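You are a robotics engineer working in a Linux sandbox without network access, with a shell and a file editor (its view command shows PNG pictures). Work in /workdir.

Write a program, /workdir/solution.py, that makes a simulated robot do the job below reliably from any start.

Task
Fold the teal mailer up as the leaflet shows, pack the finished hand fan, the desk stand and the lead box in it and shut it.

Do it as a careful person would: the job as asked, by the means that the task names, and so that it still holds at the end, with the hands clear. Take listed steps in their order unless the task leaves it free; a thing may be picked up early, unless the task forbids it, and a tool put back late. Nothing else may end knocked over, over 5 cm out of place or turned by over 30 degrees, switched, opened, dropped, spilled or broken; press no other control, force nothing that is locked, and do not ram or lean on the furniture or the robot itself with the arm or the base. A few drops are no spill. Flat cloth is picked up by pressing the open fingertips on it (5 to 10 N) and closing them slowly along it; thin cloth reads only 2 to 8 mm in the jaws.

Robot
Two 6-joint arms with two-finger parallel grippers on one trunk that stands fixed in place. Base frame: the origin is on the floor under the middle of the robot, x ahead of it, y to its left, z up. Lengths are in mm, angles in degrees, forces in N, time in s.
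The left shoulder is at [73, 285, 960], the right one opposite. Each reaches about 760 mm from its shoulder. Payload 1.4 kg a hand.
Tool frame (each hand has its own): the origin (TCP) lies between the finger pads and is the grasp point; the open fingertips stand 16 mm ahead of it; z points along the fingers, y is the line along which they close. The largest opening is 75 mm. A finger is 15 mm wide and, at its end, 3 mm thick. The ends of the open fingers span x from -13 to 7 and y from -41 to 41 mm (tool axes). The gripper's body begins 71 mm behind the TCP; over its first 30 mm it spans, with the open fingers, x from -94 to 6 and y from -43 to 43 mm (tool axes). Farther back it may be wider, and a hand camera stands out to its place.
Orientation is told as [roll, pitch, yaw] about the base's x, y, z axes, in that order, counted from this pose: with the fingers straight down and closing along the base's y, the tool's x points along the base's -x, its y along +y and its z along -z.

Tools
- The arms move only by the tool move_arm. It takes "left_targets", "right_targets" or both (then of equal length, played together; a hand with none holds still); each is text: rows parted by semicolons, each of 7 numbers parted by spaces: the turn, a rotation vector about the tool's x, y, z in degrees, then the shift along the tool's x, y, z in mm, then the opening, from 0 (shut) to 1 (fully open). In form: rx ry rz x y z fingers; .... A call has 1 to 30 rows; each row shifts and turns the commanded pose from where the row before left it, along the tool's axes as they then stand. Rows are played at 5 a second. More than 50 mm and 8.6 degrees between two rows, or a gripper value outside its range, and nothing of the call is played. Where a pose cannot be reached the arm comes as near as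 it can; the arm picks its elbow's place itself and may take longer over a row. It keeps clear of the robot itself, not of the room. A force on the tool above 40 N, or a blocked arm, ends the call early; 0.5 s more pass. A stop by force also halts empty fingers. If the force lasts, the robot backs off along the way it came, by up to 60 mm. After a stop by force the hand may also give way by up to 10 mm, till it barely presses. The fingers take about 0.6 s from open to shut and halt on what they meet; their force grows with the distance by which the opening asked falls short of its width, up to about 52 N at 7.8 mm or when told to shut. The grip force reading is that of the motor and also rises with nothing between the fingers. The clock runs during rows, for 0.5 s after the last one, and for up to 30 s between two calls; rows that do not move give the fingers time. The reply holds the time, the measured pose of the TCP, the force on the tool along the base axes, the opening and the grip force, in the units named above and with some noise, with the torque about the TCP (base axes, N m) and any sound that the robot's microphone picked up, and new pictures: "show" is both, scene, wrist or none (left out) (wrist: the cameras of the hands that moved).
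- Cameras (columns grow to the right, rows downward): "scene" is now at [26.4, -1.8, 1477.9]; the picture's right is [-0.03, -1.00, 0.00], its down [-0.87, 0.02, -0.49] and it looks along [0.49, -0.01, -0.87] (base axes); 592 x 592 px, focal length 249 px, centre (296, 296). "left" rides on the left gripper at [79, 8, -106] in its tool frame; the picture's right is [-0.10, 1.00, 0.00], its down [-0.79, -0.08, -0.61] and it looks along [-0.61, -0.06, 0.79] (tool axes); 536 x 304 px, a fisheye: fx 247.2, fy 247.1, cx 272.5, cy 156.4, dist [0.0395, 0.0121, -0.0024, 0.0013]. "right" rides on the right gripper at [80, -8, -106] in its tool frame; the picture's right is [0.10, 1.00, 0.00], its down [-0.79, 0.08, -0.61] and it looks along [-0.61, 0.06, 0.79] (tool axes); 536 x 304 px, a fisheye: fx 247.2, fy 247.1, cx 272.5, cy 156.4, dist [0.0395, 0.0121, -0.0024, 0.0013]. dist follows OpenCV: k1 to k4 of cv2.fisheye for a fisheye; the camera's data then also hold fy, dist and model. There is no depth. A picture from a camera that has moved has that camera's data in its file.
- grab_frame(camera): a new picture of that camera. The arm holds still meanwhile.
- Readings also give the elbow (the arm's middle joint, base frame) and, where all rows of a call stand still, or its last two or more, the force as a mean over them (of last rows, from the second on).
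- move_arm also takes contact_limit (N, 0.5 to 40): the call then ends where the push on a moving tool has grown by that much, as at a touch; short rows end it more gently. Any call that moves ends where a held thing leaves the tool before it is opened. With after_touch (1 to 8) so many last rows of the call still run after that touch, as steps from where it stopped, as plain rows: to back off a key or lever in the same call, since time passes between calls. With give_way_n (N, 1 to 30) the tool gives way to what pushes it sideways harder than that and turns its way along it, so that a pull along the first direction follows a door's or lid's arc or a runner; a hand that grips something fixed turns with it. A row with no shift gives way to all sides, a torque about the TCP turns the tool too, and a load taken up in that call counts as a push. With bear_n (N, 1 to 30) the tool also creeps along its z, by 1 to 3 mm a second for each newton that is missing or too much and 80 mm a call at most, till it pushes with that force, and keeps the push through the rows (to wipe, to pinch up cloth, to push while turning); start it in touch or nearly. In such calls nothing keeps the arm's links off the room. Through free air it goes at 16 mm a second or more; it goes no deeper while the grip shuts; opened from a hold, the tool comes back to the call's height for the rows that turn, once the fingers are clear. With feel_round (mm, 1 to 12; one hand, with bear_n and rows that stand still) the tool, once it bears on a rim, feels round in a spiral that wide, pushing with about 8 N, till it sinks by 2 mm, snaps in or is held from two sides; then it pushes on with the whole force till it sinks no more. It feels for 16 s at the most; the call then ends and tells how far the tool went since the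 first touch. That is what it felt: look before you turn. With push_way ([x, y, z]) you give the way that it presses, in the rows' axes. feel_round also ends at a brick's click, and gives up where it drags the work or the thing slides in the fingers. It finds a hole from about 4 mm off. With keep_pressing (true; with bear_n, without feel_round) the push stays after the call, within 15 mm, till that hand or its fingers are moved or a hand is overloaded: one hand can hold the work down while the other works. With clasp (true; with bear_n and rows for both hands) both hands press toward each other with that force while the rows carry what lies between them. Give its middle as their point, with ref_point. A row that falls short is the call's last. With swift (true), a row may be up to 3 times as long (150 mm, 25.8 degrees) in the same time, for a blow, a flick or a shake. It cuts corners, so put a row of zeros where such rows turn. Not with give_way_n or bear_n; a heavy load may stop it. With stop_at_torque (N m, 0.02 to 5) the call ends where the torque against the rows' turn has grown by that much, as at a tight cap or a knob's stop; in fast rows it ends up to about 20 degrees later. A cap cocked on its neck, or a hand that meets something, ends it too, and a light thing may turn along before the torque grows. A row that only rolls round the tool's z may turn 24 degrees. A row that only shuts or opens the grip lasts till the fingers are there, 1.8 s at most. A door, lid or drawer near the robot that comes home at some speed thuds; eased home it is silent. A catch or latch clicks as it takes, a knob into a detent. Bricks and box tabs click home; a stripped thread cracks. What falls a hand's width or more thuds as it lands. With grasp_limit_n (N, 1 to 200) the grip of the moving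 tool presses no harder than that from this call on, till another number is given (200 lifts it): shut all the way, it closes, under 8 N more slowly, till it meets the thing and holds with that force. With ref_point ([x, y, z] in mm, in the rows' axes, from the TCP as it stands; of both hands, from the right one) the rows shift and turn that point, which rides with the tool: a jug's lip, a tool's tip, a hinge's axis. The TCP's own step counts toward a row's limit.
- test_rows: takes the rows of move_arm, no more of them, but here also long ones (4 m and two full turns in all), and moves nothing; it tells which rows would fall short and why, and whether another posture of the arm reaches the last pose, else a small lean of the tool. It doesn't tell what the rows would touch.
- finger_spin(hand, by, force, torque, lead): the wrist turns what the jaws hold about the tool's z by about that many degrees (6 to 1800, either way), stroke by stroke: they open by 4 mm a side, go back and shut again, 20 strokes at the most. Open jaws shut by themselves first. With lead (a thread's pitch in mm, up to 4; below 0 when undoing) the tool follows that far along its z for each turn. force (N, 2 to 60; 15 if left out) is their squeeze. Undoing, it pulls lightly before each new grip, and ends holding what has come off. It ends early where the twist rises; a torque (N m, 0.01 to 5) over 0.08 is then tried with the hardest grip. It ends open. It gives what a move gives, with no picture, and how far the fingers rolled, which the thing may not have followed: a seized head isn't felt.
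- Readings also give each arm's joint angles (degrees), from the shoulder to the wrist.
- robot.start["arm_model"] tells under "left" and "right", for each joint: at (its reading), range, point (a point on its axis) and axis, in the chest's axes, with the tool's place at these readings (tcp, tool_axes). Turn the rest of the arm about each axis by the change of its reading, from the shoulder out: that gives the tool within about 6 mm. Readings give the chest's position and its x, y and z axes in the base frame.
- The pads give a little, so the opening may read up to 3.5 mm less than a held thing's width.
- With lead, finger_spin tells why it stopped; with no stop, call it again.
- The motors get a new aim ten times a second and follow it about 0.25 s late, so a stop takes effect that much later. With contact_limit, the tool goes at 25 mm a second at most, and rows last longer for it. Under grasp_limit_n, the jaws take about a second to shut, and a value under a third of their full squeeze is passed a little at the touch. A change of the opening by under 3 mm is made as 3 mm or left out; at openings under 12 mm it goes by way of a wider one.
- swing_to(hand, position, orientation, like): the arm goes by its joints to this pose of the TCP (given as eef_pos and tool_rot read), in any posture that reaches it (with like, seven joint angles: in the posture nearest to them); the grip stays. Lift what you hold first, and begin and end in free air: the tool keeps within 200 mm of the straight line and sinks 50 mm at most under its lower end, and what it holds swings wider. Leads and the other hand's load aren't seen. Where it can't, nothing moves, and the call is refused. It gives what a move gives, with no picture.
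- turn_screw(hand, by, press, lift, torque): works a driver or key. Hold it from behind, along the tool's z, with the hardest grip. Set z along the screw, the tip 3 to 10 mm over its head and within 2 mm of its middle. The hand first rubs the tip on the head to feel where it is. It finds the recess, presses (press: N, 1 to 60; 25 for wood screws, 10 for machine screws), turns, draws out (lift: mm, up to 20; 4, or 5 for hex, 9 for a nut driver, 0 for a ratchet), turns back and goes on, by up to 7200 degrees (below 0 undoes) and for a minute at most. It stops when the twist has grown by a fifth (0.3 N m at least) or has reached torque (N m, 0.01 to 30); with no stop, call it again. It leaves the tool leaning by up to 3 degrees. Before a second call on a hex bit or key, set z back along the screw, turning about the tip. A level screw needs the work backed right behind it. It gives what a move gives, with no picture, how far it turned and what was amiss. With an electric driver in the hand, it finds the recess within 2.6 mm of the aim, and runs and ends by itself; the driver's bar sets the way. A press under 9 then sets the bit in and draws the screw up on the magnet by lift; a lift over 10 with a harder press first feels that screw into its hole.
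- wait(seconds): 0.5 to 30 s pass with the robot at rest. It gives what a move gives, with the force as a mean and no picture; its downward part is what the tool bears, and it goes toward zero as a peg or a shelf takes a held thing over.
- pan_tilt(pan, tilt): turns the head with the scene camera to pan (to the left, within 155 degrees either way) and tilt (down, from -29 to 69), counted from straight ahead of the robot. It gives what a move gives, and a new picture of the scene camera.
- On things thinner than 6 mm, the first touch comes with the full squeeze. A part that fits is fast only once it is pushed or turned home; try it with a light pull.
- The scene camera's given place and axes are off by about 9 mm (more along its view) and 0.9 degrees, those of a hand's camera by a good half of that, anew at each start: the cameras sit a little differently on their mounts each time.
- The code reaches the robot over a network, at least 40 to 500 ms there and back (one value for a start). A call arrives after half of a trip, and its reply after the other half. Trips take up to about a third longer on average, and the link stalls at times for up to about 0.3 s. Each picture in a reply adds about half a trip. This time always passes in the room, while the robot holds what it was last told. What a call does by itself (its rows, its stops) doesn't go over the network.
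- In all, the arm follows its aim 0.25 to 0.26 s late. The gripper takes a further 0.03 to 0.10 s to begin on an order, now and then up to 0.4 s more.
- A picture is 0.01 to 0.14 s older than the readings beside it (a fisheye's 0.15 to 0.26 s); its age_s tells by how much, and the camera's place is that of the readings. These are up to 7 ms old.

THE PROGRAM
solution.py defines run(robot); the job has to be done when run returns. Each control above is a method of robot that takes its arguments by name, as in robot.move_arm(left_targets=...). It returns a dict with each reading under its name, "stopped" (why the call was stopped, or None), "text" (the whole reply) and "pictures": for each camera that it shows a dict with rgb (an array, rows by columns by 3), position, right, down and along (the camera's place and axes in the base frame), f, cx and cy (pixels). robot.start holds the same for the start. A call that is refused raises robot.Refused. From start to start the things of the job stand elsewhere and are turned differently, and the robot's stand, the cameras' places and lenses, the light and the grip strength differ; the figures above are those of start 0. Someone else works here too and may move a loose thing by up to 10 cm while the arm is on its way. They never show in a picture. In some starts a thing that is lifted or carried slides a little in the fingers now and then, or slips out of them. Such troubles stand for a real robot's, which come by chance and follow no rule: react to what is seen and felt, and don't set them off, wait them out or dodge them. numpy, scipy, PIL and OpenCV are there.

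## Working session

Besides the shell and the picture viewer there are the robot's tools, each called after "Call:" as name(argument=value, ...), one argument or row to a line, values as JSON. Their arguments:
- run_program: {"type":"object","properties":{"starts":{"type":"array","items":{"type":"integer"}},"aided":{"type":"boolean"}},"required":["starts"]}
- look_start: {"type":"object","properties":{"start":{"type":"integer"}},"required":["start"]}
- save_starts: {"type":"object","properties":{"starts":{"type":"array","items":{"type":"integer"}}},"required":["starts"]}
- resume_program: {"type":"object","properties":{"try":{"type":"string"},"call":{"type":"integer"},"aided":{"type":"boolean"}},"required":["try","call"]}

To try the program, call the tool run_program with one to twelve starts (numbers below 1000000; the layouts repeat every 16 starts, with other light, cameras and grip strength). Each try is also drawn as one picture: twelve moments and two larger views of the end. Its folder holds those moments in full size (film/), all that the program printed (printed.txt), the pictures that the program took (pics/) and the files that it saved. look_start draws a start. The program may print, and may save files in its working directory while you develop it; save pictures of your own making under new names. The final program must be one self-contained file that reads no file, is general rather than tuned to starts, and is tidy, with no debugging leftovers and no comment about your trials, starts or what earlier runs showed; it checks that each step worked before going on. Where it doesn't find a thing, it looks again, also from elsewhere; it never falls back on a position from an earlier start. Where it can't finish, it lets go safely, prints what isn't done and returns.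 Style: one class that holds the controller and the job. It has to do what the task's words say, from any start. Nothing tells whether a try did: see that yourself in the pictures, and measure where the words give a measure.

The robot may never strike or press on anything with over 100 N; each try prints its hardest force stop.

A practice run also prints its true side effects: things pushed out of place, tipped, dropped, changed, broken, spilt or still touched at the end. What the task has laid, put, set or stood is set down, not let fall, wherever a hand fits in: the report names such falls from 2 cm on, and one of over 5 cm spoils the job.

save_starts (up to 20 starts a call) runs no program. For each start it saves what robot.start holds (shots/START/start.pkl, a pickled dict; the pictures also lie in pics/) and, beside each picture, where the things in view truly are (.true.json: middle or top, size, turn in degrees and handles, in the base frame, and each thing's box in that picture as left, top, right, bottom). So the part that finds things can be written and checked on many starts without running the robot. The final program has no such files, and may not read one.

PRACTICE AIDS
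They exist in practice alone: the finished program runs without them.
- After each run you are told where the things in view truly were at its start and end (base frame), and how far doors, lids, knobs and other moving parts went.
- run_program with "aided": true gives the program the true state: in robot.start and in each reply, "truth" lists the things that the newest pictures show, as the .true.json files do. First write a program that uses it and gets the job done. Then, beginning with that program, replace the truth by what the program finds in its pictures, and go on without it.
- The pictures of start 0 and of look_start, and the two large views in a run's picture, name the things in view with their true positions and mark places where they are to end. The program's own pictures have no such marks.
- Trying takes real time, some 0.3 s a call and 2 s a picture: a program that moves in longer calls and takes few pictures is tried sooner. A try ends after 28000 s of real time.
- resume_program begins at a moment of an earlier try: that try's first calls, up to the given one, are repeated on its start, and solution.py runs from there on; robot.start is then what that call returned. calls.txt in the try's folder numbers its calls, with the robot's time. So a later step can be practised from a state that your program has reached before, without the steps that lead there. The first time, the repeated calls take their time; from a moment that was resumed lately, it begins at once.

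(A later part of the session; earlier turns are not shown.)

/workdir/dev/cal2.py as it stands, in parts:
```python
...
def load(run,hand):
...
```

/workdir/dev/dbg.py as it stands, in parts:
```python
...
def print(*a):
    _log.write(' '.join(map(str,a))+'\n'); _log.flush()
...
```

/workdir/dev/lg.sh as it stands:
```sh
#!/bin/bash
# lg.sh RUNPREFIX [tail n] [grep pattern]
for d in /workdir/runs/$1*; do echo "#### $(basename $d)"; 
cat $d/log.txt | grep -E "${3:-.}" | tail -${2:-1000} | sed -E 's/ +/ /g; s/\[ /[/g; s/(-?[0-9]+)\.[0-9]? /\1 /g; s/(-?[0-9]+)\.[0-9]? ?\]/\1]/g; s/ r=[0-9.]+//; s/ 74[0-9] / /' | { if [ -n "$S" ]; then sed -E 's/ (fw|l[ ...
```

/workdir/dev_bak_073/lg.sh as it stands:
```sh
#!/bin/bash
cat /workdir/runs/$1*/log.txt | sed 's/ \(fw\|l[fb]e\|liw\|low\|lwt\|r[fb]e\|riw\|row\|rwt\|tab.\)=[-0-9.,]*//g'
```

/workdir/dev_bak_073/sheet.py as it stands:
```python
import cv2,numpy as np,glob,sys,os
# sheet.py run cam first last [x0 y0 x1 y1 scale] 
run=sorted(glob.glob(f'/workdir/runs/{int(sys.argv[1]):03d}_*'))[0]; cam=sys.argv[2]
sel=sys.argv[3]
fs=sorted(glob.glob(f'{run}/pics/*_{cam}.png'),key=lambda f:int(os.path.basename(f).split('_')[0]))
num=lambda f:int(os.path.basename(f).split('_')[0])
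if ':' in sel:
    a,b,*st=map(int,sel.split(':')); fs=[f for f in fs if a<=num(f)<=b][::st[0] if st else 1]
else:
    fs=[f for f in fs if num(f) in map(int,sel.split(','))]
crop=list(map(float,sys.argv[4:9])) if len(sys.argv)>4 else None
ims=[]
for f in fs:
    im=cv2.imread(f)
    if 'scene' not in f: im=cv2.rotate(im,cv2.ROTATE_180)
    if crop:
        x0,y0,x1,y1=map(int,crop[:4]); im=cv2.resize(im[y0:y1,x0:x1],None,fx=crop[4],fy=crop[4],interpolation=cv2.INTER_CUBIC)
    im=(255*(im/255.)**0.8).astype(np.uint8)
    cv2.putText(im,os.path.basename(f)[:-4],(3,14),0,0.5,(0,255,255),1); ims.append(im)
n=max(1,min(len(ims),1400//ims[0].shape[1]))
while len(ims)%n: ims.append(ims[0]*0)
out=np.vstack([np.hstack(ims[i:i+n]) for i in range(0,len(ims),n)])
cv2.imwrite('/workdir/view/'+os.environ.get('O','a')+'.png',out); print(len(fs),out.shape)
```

Call:
run_program(
  starts=[0,1,2,3,5,10,12,14],
  aided=true,
)

```text
start 0: the program ran to its end; ended at 421 s after 223 calls; force stops 2, the hardest at 40 N; side effects: fan box lid is still touched; picture: runs/077_start0/film.png
truly, at the start (base frame, mm): teal mailer middle [402.0, -107.0, 741.0], turned -88.0 degrees; finished hand fan middle [641.0, 224.0, 762.0], turned 95.0 degrees; teal mailer inside top [406.0, -107.0, 743.0], turned -88.0 degrees; desk stand middle [478.0, -407.0, 753.0], turned -51.0 degrees; lead box middle [575.0, -397.0, 751.0], turned 175.0 degrees; teal mailer left front ear middle [303.0, 29.0, 741.0], turned to -0.0 degrees (shut 90.0, open 0.0); teal mailer front wall middle [306.0, -109.0, 741.0], turned to 0.0 degrees (shut 90.0, open 0.0); teal mailer left outer wall middle [398.0, 39.0, 741.0], turned to 0.0 degrees (shut 90.0, open 0.0); teal mailer left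 wall top middle [397.0, 75.0, 741.0], turned to 0.0 degrees (shut 90.0, open 0.0); teal mailer left inner wall middle [396.0, 110.0, 741.0], turned to 0.0 degrees (shut 90.0, open 0.0); teal mailer left back ear middle [493.0, 35.0, 741.0], turned to 0.0 degrees (shut 90.0, open 0.0); folded orange t-shirt middle [510.0, -624.0, 769.0], turned -89.0 degrees; teal mailer right front ear middle [311.0, -248.0, 741.0], turned to -0.0 degrees (shut 90.0, open 0.0); folded orange t-shirt middle [516.0, -632.0, 749.0], turned -91.0 degrees; teal mailer back wall middle [499.0, -104.0, 741.0], turned to -0.0 degrees (shut 90.0, open 0.0); teal mailer right outer wall middle [406.0, -253.0, 741.0], turned to 0.0 degrees (shut 90.0, open 0.0)
truly, at the end (base frame, mm): teal mailer middle [393.0, -133.0, 742.0], turned -83.0 degrees; finished hand fan middle [515.0, 337.0, 762.0], turned -90.0 degrees; teal mailer inside top [397.0, -132.0, 743.0], turned -83.0 degrees; desk stand middle [527.0, -322.0, 753.0], turned 16.0 degrees; teal mailer lid middle [583.0, -111.0, 741.0], turned to 0.0 degrees (shut 90.0, open 0.0); teal mailer left lid wing middle [570.0, 14.0, 748.0], turned to 16.3 degrees (shut 90.0, open 0.0); teal mailer back wall middle [489.0, -121.0, 742.0], turned to -0.0 degrees (shut 90.0, open 0.0); teal mailer tuck flap middle [674.0, -100.0, 742.0], turned to 0.1 degrees (shut 90.0, open 0.0); teal mailer right lid wing middle [599.0, -236.0, 742.0], turned to 0.8 degrees (shut 90.0, open 0.0); teal mailer left back ear middle [472.0, 16.0, 742.0], turned to 0.2 degrees (shut 90.0, open 0.0); teal mailer right back ear middle [504.0, -259.0, 742.0], turned to 0.7 degrees (shut 90.0, open 0.0); teal mailer left wall top middle [372.0, 48.0, 742.0], turned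 to 0.1 degrees (shut 90.0, open 0.0); teal mailer left inner wall middle [368.0, 83.0, 742.0], turned to -0.1 degrees (shut 90.0, open 0.0); teal mailer left outer wall middle [376.0, 12.0, 742.0], turned to 0.0 degrees (shut 90.0, open 0.0); teal mailer right outer wall middle [410.0, -278.0, 742.0], turned to 0.2 degrees (shut 90.0, open 0.0); teal mailer right wall top middle [414.0, -313.0, 742.0], turned to 0.2 degrees (shut 90.0, open 0.0)
truly, parts that move: teal mailer left front ear turns from 90 (shut) to 0 (open) degrees: -0 at the start, -0 to -0 on the way, 0 at the end; teal mailer front wall turns from 90 (shut) to 0 (open) degrees: 0 at the start, 0 to 0 on the way, 0 at the end; teal mailer left outer wall turns from 90 (shut) to 0 (open) degrees: 0 at the start, -0.1 to 0.2 on the way, 0 at the end; teal mailer left wall top turns from 90 (shut) to 0 (open) degrees: 0 at the start, 0 to 0.3 on the way, 0.1 at the end; teal mailer left inner wall turns from 90 (shut) to 0 (open) degrees: 0 at the start, -0.1 to 0 on the way, -0.1 at the end; teal mailer left back ear turns from 90 (shut) to 0 (open) degrees: 0 at the start, 0 to 0.2 on the way, 0.2 at the end; teal mailer right front ear turns from 90 (shut) to 0 (open) degrees: -0 at the start, -0 to -0 on the way, 0 at the end; teal mailer back wall turns from 90 (shut) to 0 (open) degrees: -0 at the start, -0.1 to -0 on the way, -0 at the end

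start 1: the program ran to its end; ended at 269 s after 164 calls; force stops 0; side effects: fan box front is still touched; fan box right dust is still touched; picture: runs/077_start1/film.png
truly, at the start (base frame, mm): teal mailer middle [417.0, -3.0, 741.0], turned -65.0 degrees; finished hand fan middle [507.0, 414.0, 762.0], turned 165.0 degrees; teal mailer inside top [420.0, -1.0, 743.0], turned -65.0 degrees; desk stand middle [375.0, -258.0, 753.0], turned -84.0 degrees; lead box middle [651.0, -118.0, 751.0], turned 3.0 degrees; teal mailer left inner wall middle [324.0, 194.0, 741.0], turned to 0.0 degrees (shut 90.0, open 0.0); teal mailer left wall top middle [339.0, 162.0, 741.0], turned to 0.0 degrees (shut 90.0, open 0.0); teal mailer front wall middle [330.0, -44.0, 741.0], turned to 0.0 degrees (shut 90.0, open 0.0); teal mailer left outer wall middle [355.0, 129.0, 741.0], turned to 0.0 degrees (shut 90.0, open 0.0); teal mailer left back ear middle [444.0, 163.0, 741.0], turned to 0.0 degrees (shut 90.0, open 0.0); teal mailer right front ear middle [390.0, -169.0, 741.0], turned to -0.0 degrees (shut 90.0, open 0.0); teal mailer left front ear middle [272.0, 82.0, 741.0], turned to -0.0 degrees (shut 90.0, open 0.0); teal mailer right outer wall middle [479.0, -135.0, 741.0], turned to 0.0 degrees (shut 90.0, open 0.0); teal mailer left lid wing middle [537.0, 193.0, 741.0], turned to 0.0 degrees (shut 90.0, open 0.0); teal mailer right wall top middle [494.0, -167.0, 741.0], turned to 0.0 degrees (shut 90.0, open 0.0); teal mailer back wall middle [504.0, 38.0, 741.0], turned to -0.0 degrees (shut 90.0, open 0.0)
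truly, at the end (base frame, mm): teal mailer middle [356.0, 72.0, 782.0], turned -92.0 degrees; finished hand fan middle [518.0, 405.0, 762.0], turned -89.0 degrees; teal mailer inside top [360.0, 71.0, 781.0], turned -92.0 degrees; desk stand middle [512.0, -303.0, 753.0], turned 180.0 degrees; lead box middle [617.0, -312.0, 751.0], turned 1.0 degrees; teal mailer right lid wing middle [505.0, -56.0, 828.0], turned to 23.2 degrees (shut 90.0, open 0.0); teal mailer left front ear middle [283.0, 213.0, 835.0], turned to 1.2 degrees (shut 90.0, open 0.0); teal mailer front wall middle [278.0, 75.0, 838.0], turned to 0.1 degrees (shut 90.0, open 0.0); teal mailer right back ear middle [433.0, -69.0, 762.0], turned to -8.1 degrees (shut 90.0, open 0.0); teal mailer left outer wall middle [360.0, 217.0, 780.0], turned to 1.1 degrees (shut 90.0, open 0.0); teal mailer lid middle [513.0, 68.0, 817.0], turned to 2.7 degrees (shut 90.0, open 0.0); teal mailer left wall top middle [362.0, 253.0, 779.0], turned to 1.2 degrees (shut 90.0, open 0.0); teal mailer tuck flap middle [586.0, 67.0, 871.0], turned to 0.1 degrees (shut 90.0, open 0.0); teal mailer right outer wall middle [352.0, -74.0, 785.0], turned to 0.1 degrees (shut 90.0, open 0.0); teal mailer right wall top middle [351.0, -110.0, 786.0], turned to 0.3 degrees (shut 90.0, open 0.0); teal mailer back wall middle [435.0, 69.0, 763.0], turned to 69.0 degrees (shut 90.0, open 0.0)
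truly, parts that move: teal mailer left inner wall turns from 90 (shut) to 0 (open) degrees: 0 at the start, 0 to 0 on the way, -0 at the end; teal mailer left wall top turns from 90 (shut) to 0 (open) degrees: 0 at the start, 0 to 1.4 on the way, 1.2 at the end; teal mailer front wall turns from 90 (shut) to 0 (open) degrees: 0 at the start, 0 to 0.1 on the way, 0.1 at the end; teal mailer left outer wall turns from 90 (shut) to 0 (open) degrees: 0 at the start, -0.1 to 2.8 on the way, 1.1 at the end; teal mailer left back ear turns from 90 (shut) to 0 (open) degrees: 0 at the start, -24.3 to 1.4 on the way, -2.6 at the end; teal mailer right front ear turns from 90 (shut) to 0 (open) degrees: -0 at the start, -0 to -0 on the way, 0 at the end; teal mailer left front ear turns from 90 (shut) to 0 (open) degrees: -0 at the start, -0 to 2.7 on the way, 1.2 at the end; teal mailer right outer wall turns from 90 (shut) to 0 (open) degrees: 0 at the start, 0 to 0.1 on the way, 0.1 at the end

start 2: the program ran to its end; ended at 337 s after 179 calls; force stops 0; side effects: fan box front is still touched; fan box left dust is still touched; picture: runs/077_start2/film.png
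truly, at the start (base frame, mm): teal mailer middle [329.0, -9.0, 741.0], turned -69.0 degrees; finished hand fan middle [342.0, 334.0, 762.0], turned -59.0 degrees; teal mailer inside top [333.0, -7.0, 743.0], turned -69.0 degrees; desk stand middle [599.0, -308.0, 753.0], turned -109.0 degrees; lead box middle [393.0, -351.0, 751.0], turned -92.0 degrees; teal mailer left outer wall middle [277.0, 128.0, 741.0], turned to 0.0 degrees (shut 90.0, open 0.0); teal mailer left front ear middle [191.0, 87.0, 741.0], turned to -0.0 degrees (shut 90.0, open 0.0); teal mailer left wall top middle [264.0, 161.0, 741.0], turned to 0.0 degrees (shut 90.0, open 0.0); teal mailer front wall middle [240.0, -43.0, 741.0], turned to 0.0 degrees (shut 90.0, open 0.0); teal mailer left inner wall middle [251.0, 194.0, 741.0], turned to 0.0 degrees (shut 90.0, open 0.0); teal mailer right front ear middle [290.0, -172.0, 741.0], turned to -0.0 degrees (shut 90.0, open 0.0); teal mailer left back ear middle [369.0, 155.0, 741.0], turned to 0.0 degrees (shut 90.0, open 0.0); teal mailer back wall middle [420.0, 26.0, 741.0], turned to -0.0 degrees (shut 90.0, open 0.0); teal mailer right outer wall middle [382.0, -145.0, 741.0], turned to 0.0 degrees (shut 90.0, open 0.0); teal mailer right wall top middle [395.0, -178.0, 741.0], turned to 0.0 degrees (shut 90.0, open 0.0); teal mailer right inner wall middle [408.0, -211.0, 741.0], turned to 0.0 degrees (shut 90.0, open 0.0)
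truly, at the end (base frame, mm): teal mailer middle [338.0, -53.0, 785.0], turned -90.0 degrees; finished hand fan middle [519.0, 332.0, 762.0], turned -94.0 degrees; teal mailer inside top [342.0, -53.0, 784.0], turned -90.0 degrees; desk stand middle [599.0, -308.0, 753.0], turned -109.0 degrees; lead box middle [494.0, -321.0, 751.0], turned 91.0 degrees; teal mailer left lid wing middle [489.0, 71.0, 820.0], turned to 24.1 degrees (shut 90.0, open 0.0); teal mailer right front ear middle [267.0, -193.0, 846.0], turned to 1.0 degrees (shut 90.0, open 0.0); teal mailer front wall middle [265.0, -54.0, 848.0], turned to 0.1 degrees (shut 90.0, open 0.0); teal mailer left back ear middle [415.0, 86.0, 757.0], turned to -6.3 degrees (shut 90.0, open 0.0); teal mailer right outer wall middle [339.0, -199.0, 784.0], turned to 0.4 degrees (shut 90.0, open 0.0); teal mailer lid middle [495.0, -53.0, 810.0], turned to 8.2 degrees (shut 90.0, open 0.0); teal mailer tuck flap middle [569.0, -53.0, 863.0], turned to -1.1 degrees (shut 90.0, open 0.0); teal mailer right wall top middle [340.0, -235.0, 784.0], turned to 1.1 degrees (shut 90.0, open 0.0); teal mailer back wall middle [416.0, -53.0, 759.0], turned to 68.5 degrees (shut 90.0, open 0.0); teal mailer left outer wall middle [338.0, 93.0, 787.0], turned to 0.8 degrees (shut 90.0, open 0.0); teal mailer right inner wall middle [341.0, -270.0, 784.0], turned to -0.0 degrees (shut 90.0, open 0.0)
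truly, parts that move: teal mailer left outer wall turns from 90 (shut) to 0 (open) degrees: 0 at the start, -0.1 to 0.8 on the way, 0.8 at the end; teal mailer left front ear turns from 90 (shut) to 0 (open) degrees: -0 at the start, -0 to 0.1 on the way, 0.1 at the end; teal mailer left wall top turns from 90 (shut) to 0 (open) degrees: 0 at the start, 0 to 0.8 on the way, 0.6 at the end; teal mailer front wall turns from 90 (shut) to 0 (open) degrees: 0 at the start, 0 to 0.1 on the way, 0.1 at the end; teal mailer left inner wall turns from 90 (shut) to 0 (open) degrees: 0 at the start, 0 to 0 on the way, -0 at the end; teal mailer right front ear turns from 90 (shut) to 0 (open) degrees: -0 at the start, -0 to 2.7 on the way, 1 at the end; teal mailer left back ear turns from 90 (shut) to 0 (open) degrees: 0 at the start, -26.8 to 0.2 on the way, -6.3 at the end; teal mailer back wall turns from 90 (shut) to 0 (open) degrees: -0 at the start, -0 to 68.5 on the way, 68.5 at the end

start 3: the program ran to its end; ended at 329 s after 202 calls; force stops 0; side effects: fan box lid is still touched; picture: runs/077_start3/film.png
truly, at the start (base frame, mm): teal mailer middle [350.0, 96.0, 741.0], turned -118.0 degrees; finished hand fan middle [426.0, 397.0, 762.0], turned -12.0 degrees; teal mailer inside top [353.0, 94.0, 743.0], turned -118.0 degrees; desk stand middle [368.0, -256.0, 753.0], turned 163.0 degrees; lead box middle [623.0, -174.0, 751.0], turned 146.0 degrees; teal mailer right back ear middle [369.0, -71.0, 741.0], turned to 0.0 degrees (shut 90.0, open 0.0); teal mailer right wall top middle [265.0, -65.0, 741.0], turned to 0.0 degrees (shut 90.0, open 0.0); teal mailer right outer wall middle [282.0, -33.0, 741.0], turned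 to 0.0 degrees (shut 90.0, open 0.0); teal mailer right inner wall middle [249.0, -96.0, 741.0], turned to 0.0 degrees (shut 90.0, open 0.0); teal mailer left outer wall middle [418.0, 225.0, 741.0], turned to 0.0 degrees (shut 90.0, open 0.0); teal mailer left front ear middle [330.0, 263.0, 741.0], turned to -0.0 degrees (shut 90.0, open 0.0); teal mailer front wall middle [265.0, 141.0, 741.0], turned to 0.0 degrees (shut 90.0, open 0.0); teal mailer left wall top middle [435.0, 257.0, 741.0], turned to 0.0 degrees (shut 90.0, open 0.0); teal mailer right lid wing middle [461.0, -106.0, 741.0], turned to 0.0 degrees (shut 90.0, open 0.0); teal mailer left back ear middle [499.0, 174.0, 741.0], turned to 0.0 degrees (shut 90.0, open 0.0); teal mailer back wall middle [435.0, 51.0, 741.0], turned to -0.0 degrees (shut 90.0, open 0.0)
truly, at the end (base frame, mm): teal mailer middle [381.0, 52.0, 742.0], turned -93.0 degrees; finished hand fan middle [527.0, 403.0, 762.0], turned 105.0 degrees; teal mailer inside top [385.0, 51.0, 743.0], turned -93.0 degrees; desk stand middle [512.0, -304.0, 753.0], turned -180.0 degrees; lead box middle [514.0, -232.0, 751.0], turned -179.0 degrees; teal mailer right lid wing middle [566.0, -83.0, 753.0], turned to 28.7 degrees (shut 90.0, open 0.0); teal mailer left lid wing middle [580.0, 167.0, 742.0], turned to 0.4 degrees (shut 90.0, open 0.0); teal mailer lid middle [572.0, 41.0, 741.0], turned to 0.0 degrees (shut 90.0, open 0.0); teal mailer left back ear middle [484.0, 185.0, 742.0], turned to 0.4 degrees (shut 90.0, open 0.0); teal mailer right back ear middle [468.0, -92.0, 742.0], turned to 0.0 degrees (shut 90.0, open 0.0); teal mailer back wall middle [477.0, 46.0, 742.0], turned to -0.1 degrees (shut 90.0, open 0.0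); teal mailer tuck flap middle [663.0, 35.0, 742.0], turned to 0.1 degrees (shut 90.0, open 0.0); teal mailer left outer wall middle [389.0, 197.0, 742.0], turned to 0.1 degrees (shut 90.0, open 0.0); teal mailer right outer wall middle [372.0, -94.0, 742.0], turned to 0.0 degrees (shut 90.0, open 0.0); teal mailer left wall top middle [391.0, 233.0, 742.0], turned to 0.3 degrees (shut 90.0, open 0.0); teal mailer right wall top middle [370.0, -130.0, 742.0], turned to 0.3 degrees (shut 90.0, open 0.0)
truly, parts that move: teal mailer right back ear turns from 90 (shut) to 0 (open) degrees: 0 at the start, 0 to 0 on the way, 0 at the end; teal mailer right wall top turns from 90 (shut) to 0 (open) degrees: 0 at the start, 0 to 0.4 on the way, 0.3 at the end; teal mailer right outer wall turns from 90 (shut) to 0 (open) degrees: 0 at the start, 0 to 0 on the way, 0 at the end; teal mailer right inner wall turns from 90 (shut) to 0 (open) degrees: 0 at the start, 0 to 0 on the way, -0 at the end; teal mailer left outer wall turns from 90 (shut) to 0 (open) degrees: 0 at the start, 0 to 0.1 on the way, 0.1 at the end; teal mailer left front ear turns from 90 (shut) to 0 (open) degrees: -0 at the start, -0 to -0 on the way, 0 at the end; teal mailer front wall turns from 90 (shut) to 0 (open) degrees: 0 at the start, 0 to 0.1 on the way, 0.1 at the end; teal mailer left wall top turns from 90 (shut) to 0 (open) degrees: 0 at the start, 0 to 0.3 on the way, 0.3 at the end

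start 5: the program ran to its end; ended at 214 s after 129 calls; force stops 0; side effects: fan box front is still touched; fan box right dust is still touched; picture: runs/077_start5/film.png
truly, at the start (base frame, mm): teal mailer middle [382.0, 16.0, 741.0], turned -84.0 degrees; finished hand fan middle [464.0, 368.0, 762.0], turned 22.0 degrees; teal mailer inside top [386.0, 16.0, 743.0], turned -84.0 degrees; desk stand middle [654.0, -219.0, 753.0], turned -115.0 degrees; lead box middle [561.0, -212.0, 751.0], turned -129.0 degrees; teal mailer left front ear middle [272.0, 143.0, 741.0], turned to -0.0 degrees (shut 90.0, open 0.0); teal mailer front wall middle [286.0, 5.0, 741.0], turned to 0.0 degrees (shut 90.0, open 0.0); teal mailer left outer wall middle [365.0, 161.0, 741.0], turned to 0.0 degrees (shut 90.0, open 0.0); teal mailer left wall top middle [361.0, 196.0, 741.0], turned to 0.0 degrees (shut 90.0, open 0.0); teal mailer left inner wall middle [357.0, 232.0, 741.0], turned to 0.0 degrees (shut 90.0, open 0.0); folded orange t-shirt middle [460.0, -524.0, 769.0], turned -89.0 degrees; folded orange t-shirt middle [466.0, -532.0, 749.0], turned -91.0 degrees; teal mailer left back ear middle [461.0, 164.0, 741.0], turned to 0.0 degrees (shut 90.0, open 0.0); teal mailer right front ear middle [303.0, -133.0, 741.0], turned to -0.0 degrees (shut 90.0, open 0.0); teal mailer back wall middle [478.0, 27.0, 741.0], turned to -0.0 degrees (shut 90.0, open 0.0); teal mailer right outer wall middle [398.0, -129.0, 741.0], turned to 0.0 degrees (shut 90.0, open 0.0)
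truly, at the end (base frame, mm): teal mailer middle [349.0, 49.0, 782.0], turned -88.0 degrees; finished hand fan middle [521.0, 395.0, 762.0], turned -92.0 degrees; teal mailer inside top [353.0, 49.0, 781.0], turned -88.0 degrees; desk stand middle [654.0, -219.0, 753.0], turned -115.0 degrees; lead box middle [561.0, -212.0, 751.0], turned -129.0 degrees; teal mailer right lid wing middle [506.0, -67.0, 830.0], turned to 25.6 degrees (shut 90.0, open 0.0); teal mailer front wall middle [270.0, 48.0, 837.0], turned to 0.1 degrees (shut 90.0, open 0.0); teal mailer left front ear middle [266.0, 186.0, 834.0], turned to 1.3 degrees (shut 90.0, open 0.0); teal mailer right back ear middle [435.0, -86.0, 764.0], turned to -8.5 degrees (shut 90.0, open 0.0); teal mailer left outer wall middle [344.0, 195.0, 779.0], turned to 0.9 degrees (shut 90.0, open 0.0); teal mailer lid middle [506.0, 57.0, 818.0], turned to -0.3 degrees (shut 90.0, open 0.0); teal mailer left wall top middle [342.0, 231.0, 779.0], turned to 0.9 degrees (shut 90.0, open 0.0); teal mailer right outer wall middle [355.0, -97.0, 786.0], turned to 0.1 degrees (shut 90.0, open 0.0); teal mailer tuck flap middle [582.0, 61.0, 869.0], turned to 0.2 degrees (shut 90.0, open 0.0); teal mailer right wall top middle [356.0, -132.0, 787.0], turned to 0.3 degrees (shut 90.0, open 0.0); teal mailer back wall middle [428.0, 52.0, 764.0], turned to 69.6 degrees (shut 90.0, open 0.0)
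truly, parts that move: teal mailer left front ear turns from 90 (shut) to 0 (open) degrees: -0 at the start, -0 to 4.6 on the way, 1.3 at the end; teal mailer front wall turns from 90 (shut) to 0 (open) degrees: 0 at the start, 0 to 0.1 on the way, 0.1 at the end; teal mailer left outer wall turns from 90 (shut) to 0 (open) degrees: 0 at the start, -0.1 to 4.8 on the way, 0.9 at the end; teal mailer left wall top turns from 90 (shut) to 0 (open) degrees: 0 at the start, 0 to 0.9 on the way, 0.9 at the end; teal mailer left inner wall turns from 90 (shut) to 0 (open) degrees: 0 at the start, 0 to 0.3 on the way, 0.3 at the end; teal mailer left back ear turns from 90 (shut) to 0 (open) degrees: 0 at the start, -25.6 to 3.5 on the way, -2.8 at the end; teal mailer right front ear turns from 90 (shut) to 0 (open) degrees: -0 at the start, -0 to 0.1 on the way, 0.1 at the end; teal mailer back wall turns from 90 (shut) to 0 (open) degrees: -0 at the start, -0 to 69.6 on the way, 69.6 at the end

start 10: the program ran to its end; ended at 321 s after 195 calls; force stops 0; side effects: fan box lid is still touched; picture: runs/077_start10/film.png
truly, at the start (base frame, mm): teal mailer middle [395.0, 107.0, 741.0], turned -100.0 degrees; finished hand fan middle [456.0, 464.0, 762.0], turned -155.0 degrees; teal mailer inside top [399.0, 107.0, 743.0], turned -100.0 degrees; desk stand middle [418.0, -201.0, 753.0], turned -65.0 degrees; lead box middle [625.0, -131.0, 751.0], turned 55.0 degrees; teal mailer left front ear middle [324.0, 260.0, 741.0], turned to -0.0 degrees (shut 90.0, open 0.0); teal mailer right front ear middle [277.0, -13.0, 741.0], turned to -0.0 degrees (shut 90.0, open 0.0); teal mailer left outer wall middle [419.0, 251.0, 741.0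], turned to 0.0 degrees (shut 90.0, open 0.0); teal mailer front wall middle [300.0, 123.0, 741.0], turned to 0.0 degrees (shut 90.0, open 0.0); teal mailer right wall top middle [364.0, -72.0, 741.0], turned to 0.0 degrees (shut 90.0, open 0.0); teal mailer right inner wall middle [358.0, -107.0, 741.0], turned to 0.0 degrees (shut 90.0, open 0.0); teal mailer right outer wall middle [370.0, -37.0, 741.0], turned to 0.0 degrees (shut 90.0, open 0.0); teal mailer left wall top middle [425.0, 286.0, 741.0], turned to 0.0 degrees (shut 90.0, open 0.0); teal mailer left inner wall middle [431.0, 321.0, 741.0], turned to 0.0 degrees (shut 90.0, open 0.0); teal mailer left back ear middle [512.0, 228.0, 741.0], turned to 0.0 degrees (shut 90.0, open 0.0); teal mailer right back ear middle [465.0, -45.0, 741.0], turned to 0.0 degrees (shut 90.0, open 0.0)
truly, at the end (base frame, mm): teal mailer middle [388.0, 98.0, 742.0], turned -93.0 degrees; finished hand fan middle [528.0, 443.0, 762.0], turned 103.0 degrees; teal mailer inside top [392.0, 98.0, 743.0], turned -93.0 degrees; desk stand middle [513.0, -255.0, 753.0], turned 180.0 degrees; lead box middle [513.0, -178.0, 751.0], turned -1.0 degrees; teal mailer right lid wing middle [574.0, -31.0, 758.0], turned to 44.1 degrees (shut 90.0, open 0.0); teal mailer left lid wing middle [587.0, 214.0, 742.0], turned to 1.6 degrees (shut 90.0, open 0.0); teal mailer lid middle [579.0, 88.0, 741.0], turned to 0.1 degrees (shut 90.0, open 0.0); teal mailer left back ear middle [491.0, 232.0, 742.0], turned to 1.4 degrees (shut 90.0, open 0.0); teal mailer back wall middle [485.0, 93.0, 742.0], turned to -0.1 degrees (shut 90.0, open 0.0); teal mailer right back ear middle [476.0, -45.0, 742.0], turned to 0.0 degrees (shut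 90.0, open 0.0); teal mailer tuck flap middle [671.0, 83.0, 742.0], turned to 0.1 degrees (shut 90.0, open 0.0); teal mailer left outer wall middle [396.0, 244.0, 742.0], turned to 0.5 degrees (shut 90.0, open 0.0); teal mailer left wall top middle [398.0, 280.0, 742.0], turned to 0.2 degrees (shut 90.0, open 0.0); teal mailer right outer wall middle [380.0, -47.0, 742.0], turned to 0.0 degrees (shut 90.0, open 0.0); teal mailer right wall top middle [378.0, -83.0, 742.0], turned to 0.1 degrees (shut 90.0, open 0.0)
truly, parts that move: teal mailer left front ear turns from 90 (shut) to 0 (open) degrees: -0 at the start, -0 to -0 on the way, 0 at the end; teal mailer right front ear turns from 90 (shut) to 0 (open) degrees: -0 at the start, -0 to -0 on the way, 0 at the end; teal mailer left outer wall turns from 90 (shut) to 0 (open) degrees: 0 at the start, 0 to 3.5 on the way, 0.5 at the end; teal mailer front wall turns from 90 (shut) to 0 (open) degrees: 0 at the start, 0 to 0.1 on the way, 0.1 at the end; teal mailer right wall top turns from 90 (shut) to 0 (open) degrees: 0 at the start, 0 to 0.1 on the way, 0.1 at the end; teal mailer right inner wall turns from 90 (shut) to 0 (open) degrees: 0 at the start, 0 to 0 on the way, -0 at the end; teal mailer right outer wall turns from 90 (shut) to 0 (open) degrees: 0 at the start, 0 to 0.1 on the way, 0 at the end; teal mailer left wall top turns from 90 (shut) to 0 (open) degrees: 0 at the start, 0 to 0.3 on the way, 0.2 at the end

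start 12: the program ran to its end; ended at 225 s after 138 calls; force stops 0; side effects: fan box front is still touched; fan box left dust is still touched; picture: runs/077_start12/film.png
truly, at the start (base frame, mm): teal mailer middle [390.0, -35.0, 741.0], turned -60.0 degrees; finished hand fan middle [712.0, 297.0, 762.0], turned 38.0 degrees; teal mailer inside top [394.0, -33.0, 743.0], turned -60.0 degrees; desk stand middle [319.0, -350.0, 753.0], turned 114.0 degrees; lead box middle [567.0, -337.0, 751.0], turned -130.0 degrees; teal mailer left outer wall middle [317.0, 91.0, 741.0], turned to 0.0 degrees (shut 90.0, open 0.0); teal mailer left wall top middle [299.0, 122.0, 741.0], turned to 0.0 degrees (shut 90.0, open 0.0); teal mailer right front ear middle [378.0, -203.0, 741.0], turned to -0.0 degrees (shut 90.0, open 0.0); teal mailer left inner wall middle [281.0, 152.0, 741.0], turned to 0.0 degrees (shut 90.0, open 0.0); teal mailer left back ear middle [403.0, 132.0, 741.0], turned to 0.0 degrees (shut 90.0, open 0.0); teal mailer left front ear middle [238.0, 37.0, 741.0], turned to -0.0 degrees (shut 90.0, open 0.0); teal mailer front wall middle [307.0, -84.0, 741.0], turned to 0.0 degrees (shut 90.0, open 0.0); teal mailer right outer wall middle [464.0, -161.0, 741.0], turned to 0.0 degrees (shut 90.0, open 0.0); teal mailer right wall top middle [482.0, -192.0, 741.0], turned to 0.0 degrees (shut 90.0, open 0.0); teal mailer back wall middle [474.0, 13.0, 741.0], turned to -0.0 degrees (shut 90.0, open 0.0); teal mailer right inner wall middle [500.0, -223.0, 741.0], turned to 0.0 degrees (shut 90.0, open 0.0)
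truly, at the end (base frame, mm): teal mailer middle [361.0, -79.0, 777.0], turned -87.0 degrees; finished hand fan middle [712.0, 297.0, 762.0], turned 38.0 degrees; teal mailer inside top [365.0, -79.0, 776.0], turned -87.0 degrees; desk stand middle [625.0, -409.0, 753.0], turned -179.0 degrees; lead box middle [567.0, -337.0, 751.0], turned -130.0 degrees; teal mailer left lid wing middle [506.0, 53.0, 826.0], turned to 23.3 degrees (shut 90.0, open 0.0); teal mailer right front ear middle [289.0, -222.0, 830.0], turned to 1.3 degrees (shut 90.0, open 0.0); teal mailer front wall middle [281.0, -83.0, 830.0], turned to 0.0 degrees (shut 90.0, open 0.0); teal mailer left back ear middle [434.0, 63.0, 759.0], turned to -3.7 degrees (shut 90.0, open 0.0); teal mailer right outer wall middle [369.0, -225.0, 777.0], turned to 0.1 degrees (shut 90.0, open 0.0); teal mailer lid middle [517.0, -71.0, 818.0], turned to 1.6 degrees (shut 90.0, open 0.0); teal mailer right wall top middle [371.0, -261.0, 777.0], turned to 1.2 degrees (shut 90.0, open 0.0); teal mailer left outer wall middle [354.0, 67.0, 777.0], turned to 0.8 degrees (shut 90.0, open 0.0); teal mailer tuck flap middle [589.0, -67.0, 873.0], turned to 0.1 degrees (shut 90.0, open 0.0); teal mailer left wall top middle [352.0, 102.0, 778.0], turned to 0.3 degrees (shut 90.0, open 0.0); teal mailer right inner wall middle [373.0, -296.0, 778.0], turned to -0.0 degrees (shut 90.0, open 0.0)
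truly, parts that move: teal mailer left outer wall turns from 90 (shut) to 0 (open) degrees: 0 at the start, -0.1 to 0.8 on the way, 0.8 at the end; teal mailer left wall top turns from 90 (shut) to 0 (open) degrees: 0 at the start, 0 to 0.4 on the way, 0.3 at the end; teal mailer right front ear turns from 90 (shut) to 0 (open) degrees: -0 at the start, -0 to 5 on the way, 1.3 at the end; teal mailer left inner wall turns from 90 (shut) to 0 (open) degrees: 0 at the start, 0 to 0 on the way, -0 at the end; teal mailer left back ear turns from 90 (shut) to 0 (open) degrees: 0 at the start, -25.6 to 0.1 on the way, -3.7 at the end; teal mailer left front ear turns from 90 (shut) to 0 (open) degrees: -0 at the start, -0 to -0 on the way, 0 at the end; teal mailer front wall turns from 90 (shut) to 0 (open) degrees: 0 at the start, 0 to 0.1 on the way, 0 at the end; teal mailer right outer wall turns from 90 (shut) to 0 (open) degrees: 0 at the start, -0.4 to 5.2 on the way, 0.1 at the end

start 14: the program ran to its end; ended at 379 s after 217 calls; force stops 1, the hardest at 47 N; side effects: fan box front is still touched; fan box left dust is still touched; picture: runs/077_start14/film.png
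truly, at the start (base frame, mm): teal mailer middle [298.0, -44.0, 741.0], turned -62.0 degrees; finished hand fan middle [479.0, 287.0, 762.0], turned 12.0 degrees; teal mailer inside top [301.0, -42.0, 743.0], turned -62.0 degrees; desk stand middle [414.0, -341.0, 753.0], turned 155.0 degrees; lead box middle [528.0, -286.0, 751.0], turned 22.0 degrees; teal mailer left outer wall middle [230.0, 85.0, 741.0], turned to 0.0 degrees (shut 90.0, open 0.0); teal mailer left back ear middle [317.0, 123.0, 741.0], turned to 0.0 degrees (shut 90.0, open 0.0); teal mailer left wall top middle [213.0, 117.0, 741.0], turned to 0.0 degrees (shut 90.0, open 0.0); teal mailer back wall middle [383.0, 1.0, 741.0], turned to -0.0 degrees (shut 90.0, open 0.0); teal mailer left front ear middle [149.0, 35.0, 741.0], turned to -0.0 degrees (shut 90.0, open 0.0); teal mailer left inner wall middle [197.0, 148.0, 741.0], turned to 0.0 degrees (shut 90.0, open 0.0); teal mailer front wall middle [212.0, -89.0, 741.0], turned to 0.0 degrees (shut 90.0, open 0.0); teal mailer left lid wing middle [409.0, 157.0, 741.0], turned to 0.0 degrees (shut 90.0, open 0.0); teal mailer lid middle [467.0, 45.0, 741.0], turned to -0.0 degrees (shut 90.0, open 0.0); folded orange t-shirt middle [360.0, -574.0, 769.0], turned -89.0 degrees; folded orange t-shirt middle [366.0, -582.0, 749.0], turned -91.0 degrees
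truly, at the end (base frame, mm): teal mailer middle [354.0, -51.0, 782.0], turned -90.0 degrees; finished hand fan middle [521.0, 334.0, 762.0], turned -91.0 degrees; teal mailer inside top [358.0, -51.0, 780.0], turned -90.0 degrees; desk stand middle [520.0, -371.0, 753.0], turned -178.0 degrees; lead box middle [528.0, -286.0, 751.0], turned 22.0 degrees; teal mailer left lid wing middle [506.0, 72.0, 824.0], turned to 25.1 degrees (shut 90.0, open 0.0); teal mailer right front ear middle [277.0, -191.0, 837.0], turned to 1.3 degrees (shut 90.0, open 0.0); teal mailer front wall middle [276.0, -52.0, 839.0], turned to 0.1 degrees (shut 90.0, open 0.0); teal mailer left back ear middle [433.0, 87.0, 759.0], turned to -5.2 degrees (shut 90.0, open 0.0); teal mailer right outer wall middle [354.0, -197.0, 780.0], turned to 1.0 degrees (shut 90.0, open 0.0); teal mailer lid middle [511.0, -52.0, 814.0], turned to 3.3 degrees (shut 90.0, open 0.0); teal mailer right wall top middle [354.0, -233.0, 780.0], turned to 1.0 degrees (shut 90.0, open 0.0); teal mailer left outer wall middle [354.0, 95.0, 783.0], turned to 0.0 degrees (shut 90.0, open 0.0); teal mailer tuck flap middle [586.0, -53.0, 866.0], turned to -1.0 degrees (shut 90.0, open 0.0); teal mailer back wall middle [433.0, -51.0, 761.0], turned to 68.4 degrees (shut 90.0, open 0.0); teal mailer left wall top middle [354.0, 131.0, 784.0], turned to 1.0 degrees (shut 90.0, open 0.0)
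truly, parts that move: teal mailer left outer wall turns from 90 (shut) to 0 (open) degrees: 0 at the start, -0.2 to 0.1 on the way, 0 at the end; teal mailer left back ear turns from 90 (shut) to 0 (open) degrees: 0 at the start, -21.1 to 0.1 on the way, -5.2 at the end; teal mailer left wall top turns from 90 (shut) to 0 (open) degrees: 0 at the start, 0 to 1.5 on the way, 1 at the end; teal mailer back wall turns from 90 (shut) to 0 (open) degrees: -0 at the start, -0.1 to 68.4 on the way, 68.4 at the end; teal mailer left front ear turns from 90 (shut) to 0 (open) degrees: -0 at the start, -0 to 0.1 on the way, 0.1 at the end; teal mailer left inner wall turns from 90 (shut) to 0 (open) degrees: 0 at the start, 0 to 0 on the way, 0 at the end; teal mailer front wall turns from 90 (shut) to 0 (open) degrees: 0 at the start, -0.1 to 0.1 on the way, 0.1 at the end; teal mailer left lid wing turns from 90 (shut) to 0 (open) degrees: 0 at the start, -15.5 to 68.5 on the way, 25.1 at the end
```

```bash
cd /workdir; grep -h -E "calibrated|tie|EXC" runs/077_*/log.txt | cut -c1-160; S=1 W=150 dev/lg.sh 077_start1/ 14; S=1 W=150 dev/lg.sh 077_start5 22
```

```text
calibrated sllllllllrrrrrrrr 2.18 19.88 [ 400.3 -106.8  740. ] 1.3639746807999271
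tie [-1.7  0.2  0. ] -0.6360253192000727
EXC Failed('the wing was missed') ['run:1634', 'exp:1641', 'fold_walls:1515', 'raise_back_wall:864', 'take_wing:813']
calibrated sllllllllrrrrrrrr 1.2 4.08 [418.2  -2.3 740. ] 25.03379874981488
tie [1.2 0.7 0. ] 0.03379874981487774
EXC Failed('the front wall was missed') ['run:1634', 'exp:1641', 'fold_walls:1517', 'raise_front_wall:924']
calibrated sllllllllrrrrrrrr 1.25 6.07 [393.6 107.4 740. ] -9.856553266969092
tie [-1.4  0.4  0. ] 0.14344673303091326
EXC Failed('the wing was missed') ['run:1634', 'exp:1641', 'fold_walls:1515', 'raise_back_wall:864', 'take_wing:813']
calibrated sllllllllrrrrrrrr 0.94 3.08 [390.7 -34.6 740. ] 30.097704746394214
tie [0.7 0.4 0. ] 0.09770474639421423
EXC Failed('the front wall was missed') ['run:1634', 'exp:1641', 'fold_walls:1517', 'raise_front_wall:924']
calibrated sllllllllrrrrrrrr 0.93 2.77 [297.7 -43.7 740. ] 27.638515647215225
tie [-0.3  0.3  0. ] -0.3614843527847711
EXC Failed('the front wall was missed') ['run:1634', 'exp:1641', 'fold_walls:1517', 'raise_front_wall:924']
calibrated sllllllllrrrrrrrr 1.22 3.36 [329.8  -8.6 740. ] 21.026454254690652
tie [0.8 0.4 0. ] 0.026454254690648327
EXC Failed('the front wall was missed') ['run:1634', 'exp:1641', 'fold_walls:1517', 'raise_front_wall:924']
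calibrated sllllllllrrrrrrrr 1.04 3.63 [349.9  95.6 740. ] -27.83633701233168
tie [-0.1 -0.4  0. ] 0.16366298766831733
EXC Failed('the wing was missed') ['run:1634', 'exp:1641', 'fold_walls:1515', 'raise_back_wall:864', 'take_wing:813']
calibrated sllllllllrrrrrrrr 0.96 3.54 [381.7  15.7 740. ] 6.426289073962754
tie [-0.3 -0.3  0. ] 0.4262890739627494
EXC Failed('the front wall was missed') ['run:1634', 'exp:1641', 'fold_walls:1517', 'raise_front_wall:924']
#### calls.txt
#### film
#### film.png
#### log.txt
#### pics
#### printed.txt
#### rec.pkl
#### solution.py
#### 077_start5
 locate[69] d= [1 0] -0 q 0.95 0.04 
[70 111s] slid: l [-4 205 110] e=[3 0 0] F=[0 0 -1 ] o=0 | box 387 36 2 0 
== MARK prepare call 70 t 111.4
[82 134s] edge 28: r [195 -91 41] e=[-10 60 15] F=[1 0 -0] o=75 | box 387 36 2 0 rwing=7 
[85 138s] left: r [204 -164 9] e=[-1 4 -4] F=[5 1 -1] o=75 | box 387 36 2 0 rwing=7 
[91 148s] edge 48: r [206 -143 40] e=[0 -5 0] F=[-3 -3 -0] o=29 | box 387 36 2 0 rwing=41 
[94 152s] pinch: r [214 -119 28] e=[7 -4 6] F=[-4 -2 3] o=2 | box 389 34 3 0 rwing=57 
[101 164s] holder: l [1 168 4] e=[-2 2 1] F=[-4 5 21] o=0 | box 389 41 3 0 rwing=57 
[104 172s] bw 60: r [129 -129 131] e=[5 -7 0] F=[1 -1 1] o=2 | box 378 37 -1 3 bw=37 l=21 rwing=32 
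[108 177s] regrip: r [160 -119 89] e=[3 -9 -2] F=[-4 -2 0] o=2 | box 386 36 1 3 bw=24 l=18 rwing=32 
[110 180s] bw 79: r [90 -126 127] e=[2 -6 -5] F=[6 -2 1] o=2 | box 377 35 -2 2 l=17 rwing=2 
[112 184s] bw 110: r [16 -127 125] e=[-3 -7 -2] F=[1 -3 10] o=2 | box 376 35 -2 0 l=15 rwing=-9 
[114 186s] bw 135: r [-46 -122 91] e=[-17 -2 -7] F=[-5 -8 14] o=2 | box 378 36 -1 0 rwing=-12 
[116 188s] bw 160: r [-65 -121 62] e=[-9 -1 4] F=[-4 -8 12] o=2 | box 379 36 -1 0 rwing=-12 
[118 195s] held: r [-68 -120 60 ] e=[-11 -0 1] F=[-3 -8 11] o=2 | box 379 36 -1 0 rwing=-13 
[120 199s] back: r [65 -121 138] e=[0 -0 3] F=[-2 0 2] o=2 | box 381 37 -1 2 l=5 rwing=-6 
== MARK back wall call 120 t 198.7
[123 204s] tipped: r [166 -119 90] e=[1 -0 0] F=[-3 -0 0] o=2 | box 350 48 781 2 34 rwing=26 
 locate[124] d= [2 -0] 0 q 0.96 0.04 floor=35+0 back=24+48
[128 212s] round: l [-68 59 96 ] e=[0 -2 0] F=[-2 0 -0] o=67 | box 349 49 782 2 35 bw=70 rwing=26 
EXC Failed('the front wall was missed') ['run:1634', 'exp:1641', 'fold_walls:1517', 'raise_front_wall:924']
== MARK end call 129 t 214.1cat: /workdir/runs/077_start1/calls.txt/log.txt: Not a directory
cat: /workdir/runs/077_start1/film/log.txt: No such file or directory
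cat: /workdir/runs/077_start1/film.png/log.txt: Not a directory
cat: /workdir/runs/077_start1/log.txt/log.txt: Not a directory
cat: /workdir/runs/077_start1/pics/log.txt: No such file or directory
cat: /workdir/runs/077_start1/printed.txt/log.txt: Not a directory
cat: /workdir/runs/077_start1/rec.pkl/log.txt: Not a directory
cat: /workdir/runs/077_start1/solution.py/log.txt: Not a directory
```

```bash
cd /workdir; sed -i 's#^for d in /workdir/runs/$1\*; do#for d in /workdir/runs/$1; do#' dev/lg.sh; sed -i 's#/workdir/runs/$1;#$(ls -d /workdir/runs/$1 2>/dev/null || ls -d /workdir/runs/$1*);#' dev/lg.sh; cat dev/sheet.py | head -30; ls runs/077_start5/pics | tail -8; grep -E "^ *\[(12[3-9])" runs/077_start5/log.txt | cut -c1-200; python3 dev/rr.py 077_start5 126 129 left o
```

```text
import cv2,numpy as np,glob,sys,os
# sheet.py run cam first last [x0 y0 x1 y1 scale] 
run=sorted(glob.glob(f"/workdir/runs/{sys.argv[1]}*"))[0]; cam=sys.argv[2]
sel=sys.argv[3]
fs=sorted(glob.glob(f'{run}/pics/*_{cam}.png'),key=lambda f:int(os.path.basename(f).split('_')[0]))
num=lambda f:int(os.path.basename(f).split('_')[0])
if ':' in sel:
    a,b,*st=map(int,sel.split(':')); fs=[f for f in fs if a<=num(f)<=b][::st[0] if st else 1]
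else:
    fs=[f for f in fs if num(f) in map(int,sel.split(','))]
crop=list(map(float,sys.argv[4:9])) if len(sys.argv)>4 else None
ims=[]
for f in fs:
    im=cv2.imread(f)
    if 'scene' not in f: im=cv2.rotate(im,cv2.ROTATE_180)
    if crop:
        x0,y0,x1,y1=map(int,crop[:4]); im=cv2.resize(im[y0:y1,x0:x1],None,fx=crop[4],fy=crop[4],interpolation=cv2.INTER_CUBIC)
    im=(255*(im/255.)**0.8).astype(np.uint8)
    cv2.putText(im,os.path.basename(f)[:-4],(3,14),0,0.5,(0,255,255),1); ims.append(im)
n=max(1,min(len(ims),1400//ims[0].shape[1]))
while len(ims)%n: ims.append(ims[0]*0)
out=np.vstack([np.hstack(ims[i:i+n]) for i in range(0,len(ims),n)])
cv2.imwrite('/workdir/view/'+os.environ.get('O','a')+'.png',out); print(len(fs),out.shape)
142_scene.json
142_scene.png
143_scene.json
143_scene.png
146_scene.json
146_scene.png
147_left.json
147_left.png
[123 204s] tipped: r [ 166.3 -119.1   90.9] e=[ 1.8 -0.4  0.8] r=1.4 F=[-3.5 -0.5  0.3] o=2.1 | box 350 48 781 2 34 lbe=-3 rbe=-8 rwing=26 
[128 212s] round: l [-68.5  59.1  96. ] e=[ 0.1 -2.3  0.6] r=0.7 F=[-2.3  0.9 -0.2] o=67.1 | box 349 49 782 2 35 bw=70 rbe=-8 rwing=26 
126 212 l[-40.8 59.2 115.0] e[-0 -2 1] ff[0 0 0] F[-2 1 -0] o67 | 349 49 2 rlw=26 rbe=-8 bw=70
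129 214 l[-55.2 68.3 102.0] e[-6 7 -8] ff[0 0 0] F[-0 -0 -2] o37 | 349 49 2 rlw=26 rbe=-8 bw=70
```

```bash
cd /workdir; for s in 1 2 12 14; do n=$(grep -E "MARK end" runs/077_start$s/log.txt | awk '{print $5}'); h=right; [ $s = 1 ] && h=left; python3 dev/rr.py 077_start$s $((n-3)) $n $h o; done; python3 dev/sheet.py 077_start5 left 147; python3 - <<'E'
import pickle
r=pickle.load(open('/workdir/runs/077_start5/rec.pkl','rb'))['rec'][-1]
print(r['args'],r['r']['text'][:900])
E
```

```text
161 267 l[-42.4 65.4 111.6] e[-3 4 -4] ff[0 0 0] F[1 0 3] o68 | 356 72 -2 rlw=23 rbe=-8 lid=3 bw=69
164 269 l[-63.8 67.2 97.1] e[-9 6 -10] ff[0 0 0] F[-1 1 -1] o20 | 356 72 -2 rlw=23 rbe=-8 lid=3 bw=69
176 335 r[-29.2 -62.9 126.0] e[-1 -1 -3] ff[0 0 0] F[0 -1 1] o67 | 338 -53 0 llw=24 lbe=-6 lid=8 bw=68
179 337 r[-39.1 -65.9 116.2] e[-7 -4 -11] ff[0 0 0] F[-2 1 -1] o50 | 338 -53 0 llw=24 lbe=-6 lid=8 bw=68
135 224 r[-44.2 -64.6 108.5] e[-1 -3 -2] ff[0 0 0] F[-1 -2 1] o68 | 361 -79 3 llw=23 lbe=-4 lid=2
138 225 r[-51.3 -65.0 105.5] e[-6 -4 -5] ff[0 0 0] F[1 0 -2] o53 | 361 -79 3 llw=23 lbe=-4 lid=2
214 377 r[-40.3 -67.7 110.6] e[-4 -6 -9] ff[0 0 0] F[-1 -1 -0] o68 | 354 -51 0 llw=25 lbe=-5 lid=3 bw=68
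217 379 r[-47.8 -66.7 107.8] e[-8 -5 -11] ff[0 0 0] F[-1 1 -2] o50 | 354 -51 0 llw=25 lbe=-5 lid=3 bw=68
1 (304, 536, 3)
{'left_targets': '3.331 3.007 0.117 11.318 -6.863 -7.578 0.000; -0.000 -0.000 -0.000 -0.000 0.000 0.000 0.000; 0.000 0.000 0.000 0.000 0.000 0.000 0.000'} t: 214.1
left_eef_pos: [262.8, 118.6, 841.4]
left_tool_rot: [35.8, -26.6, -105.6]
left_wrist_force: [-0.1, -0.4, -2.1]
left_mean force: [-0.55, -0.59, -2.04]
left_moment: [-0.05, -0.03, 0.04]
left_opening: 37.1
left_grasp_force: 0.0
left_joint angles: [49.7, -15.8, 0.0, 164.6, -12.3, 91.6, -47.8]
left_elbow: [26.1, 340.0, 1213.8]
right_eef_pos: [507.2, -77.4, 839.6]
right_tool_rot: [54.9, -27.6, 21.3]
right_wrist_force: [-3.4, -0.1, 0.2]
right_mean force: [-3.82, -0.23, 0.4]
right_moment: [0.13, -0.07, -0.01]
right_opening: 2.1
right_grasp_force: 54.0
right_joint angles: [10.8, 58.7, 0.0, 63.7, 45.2, 31.4, -18.1]
right_elbow: [301.0, -254.1, 1097.0]
left joints allow a turn about the tool's z of: [30.0, -180.0]
chest position: [-0.1, -0.1, 960.0]
chest axes: [[1.0, 0.0, 0.0], [0.0, 1.0, 0.0], [0.0, 0.0, 1.0]]
head pan, tilt: [0.0, 58.0]
```

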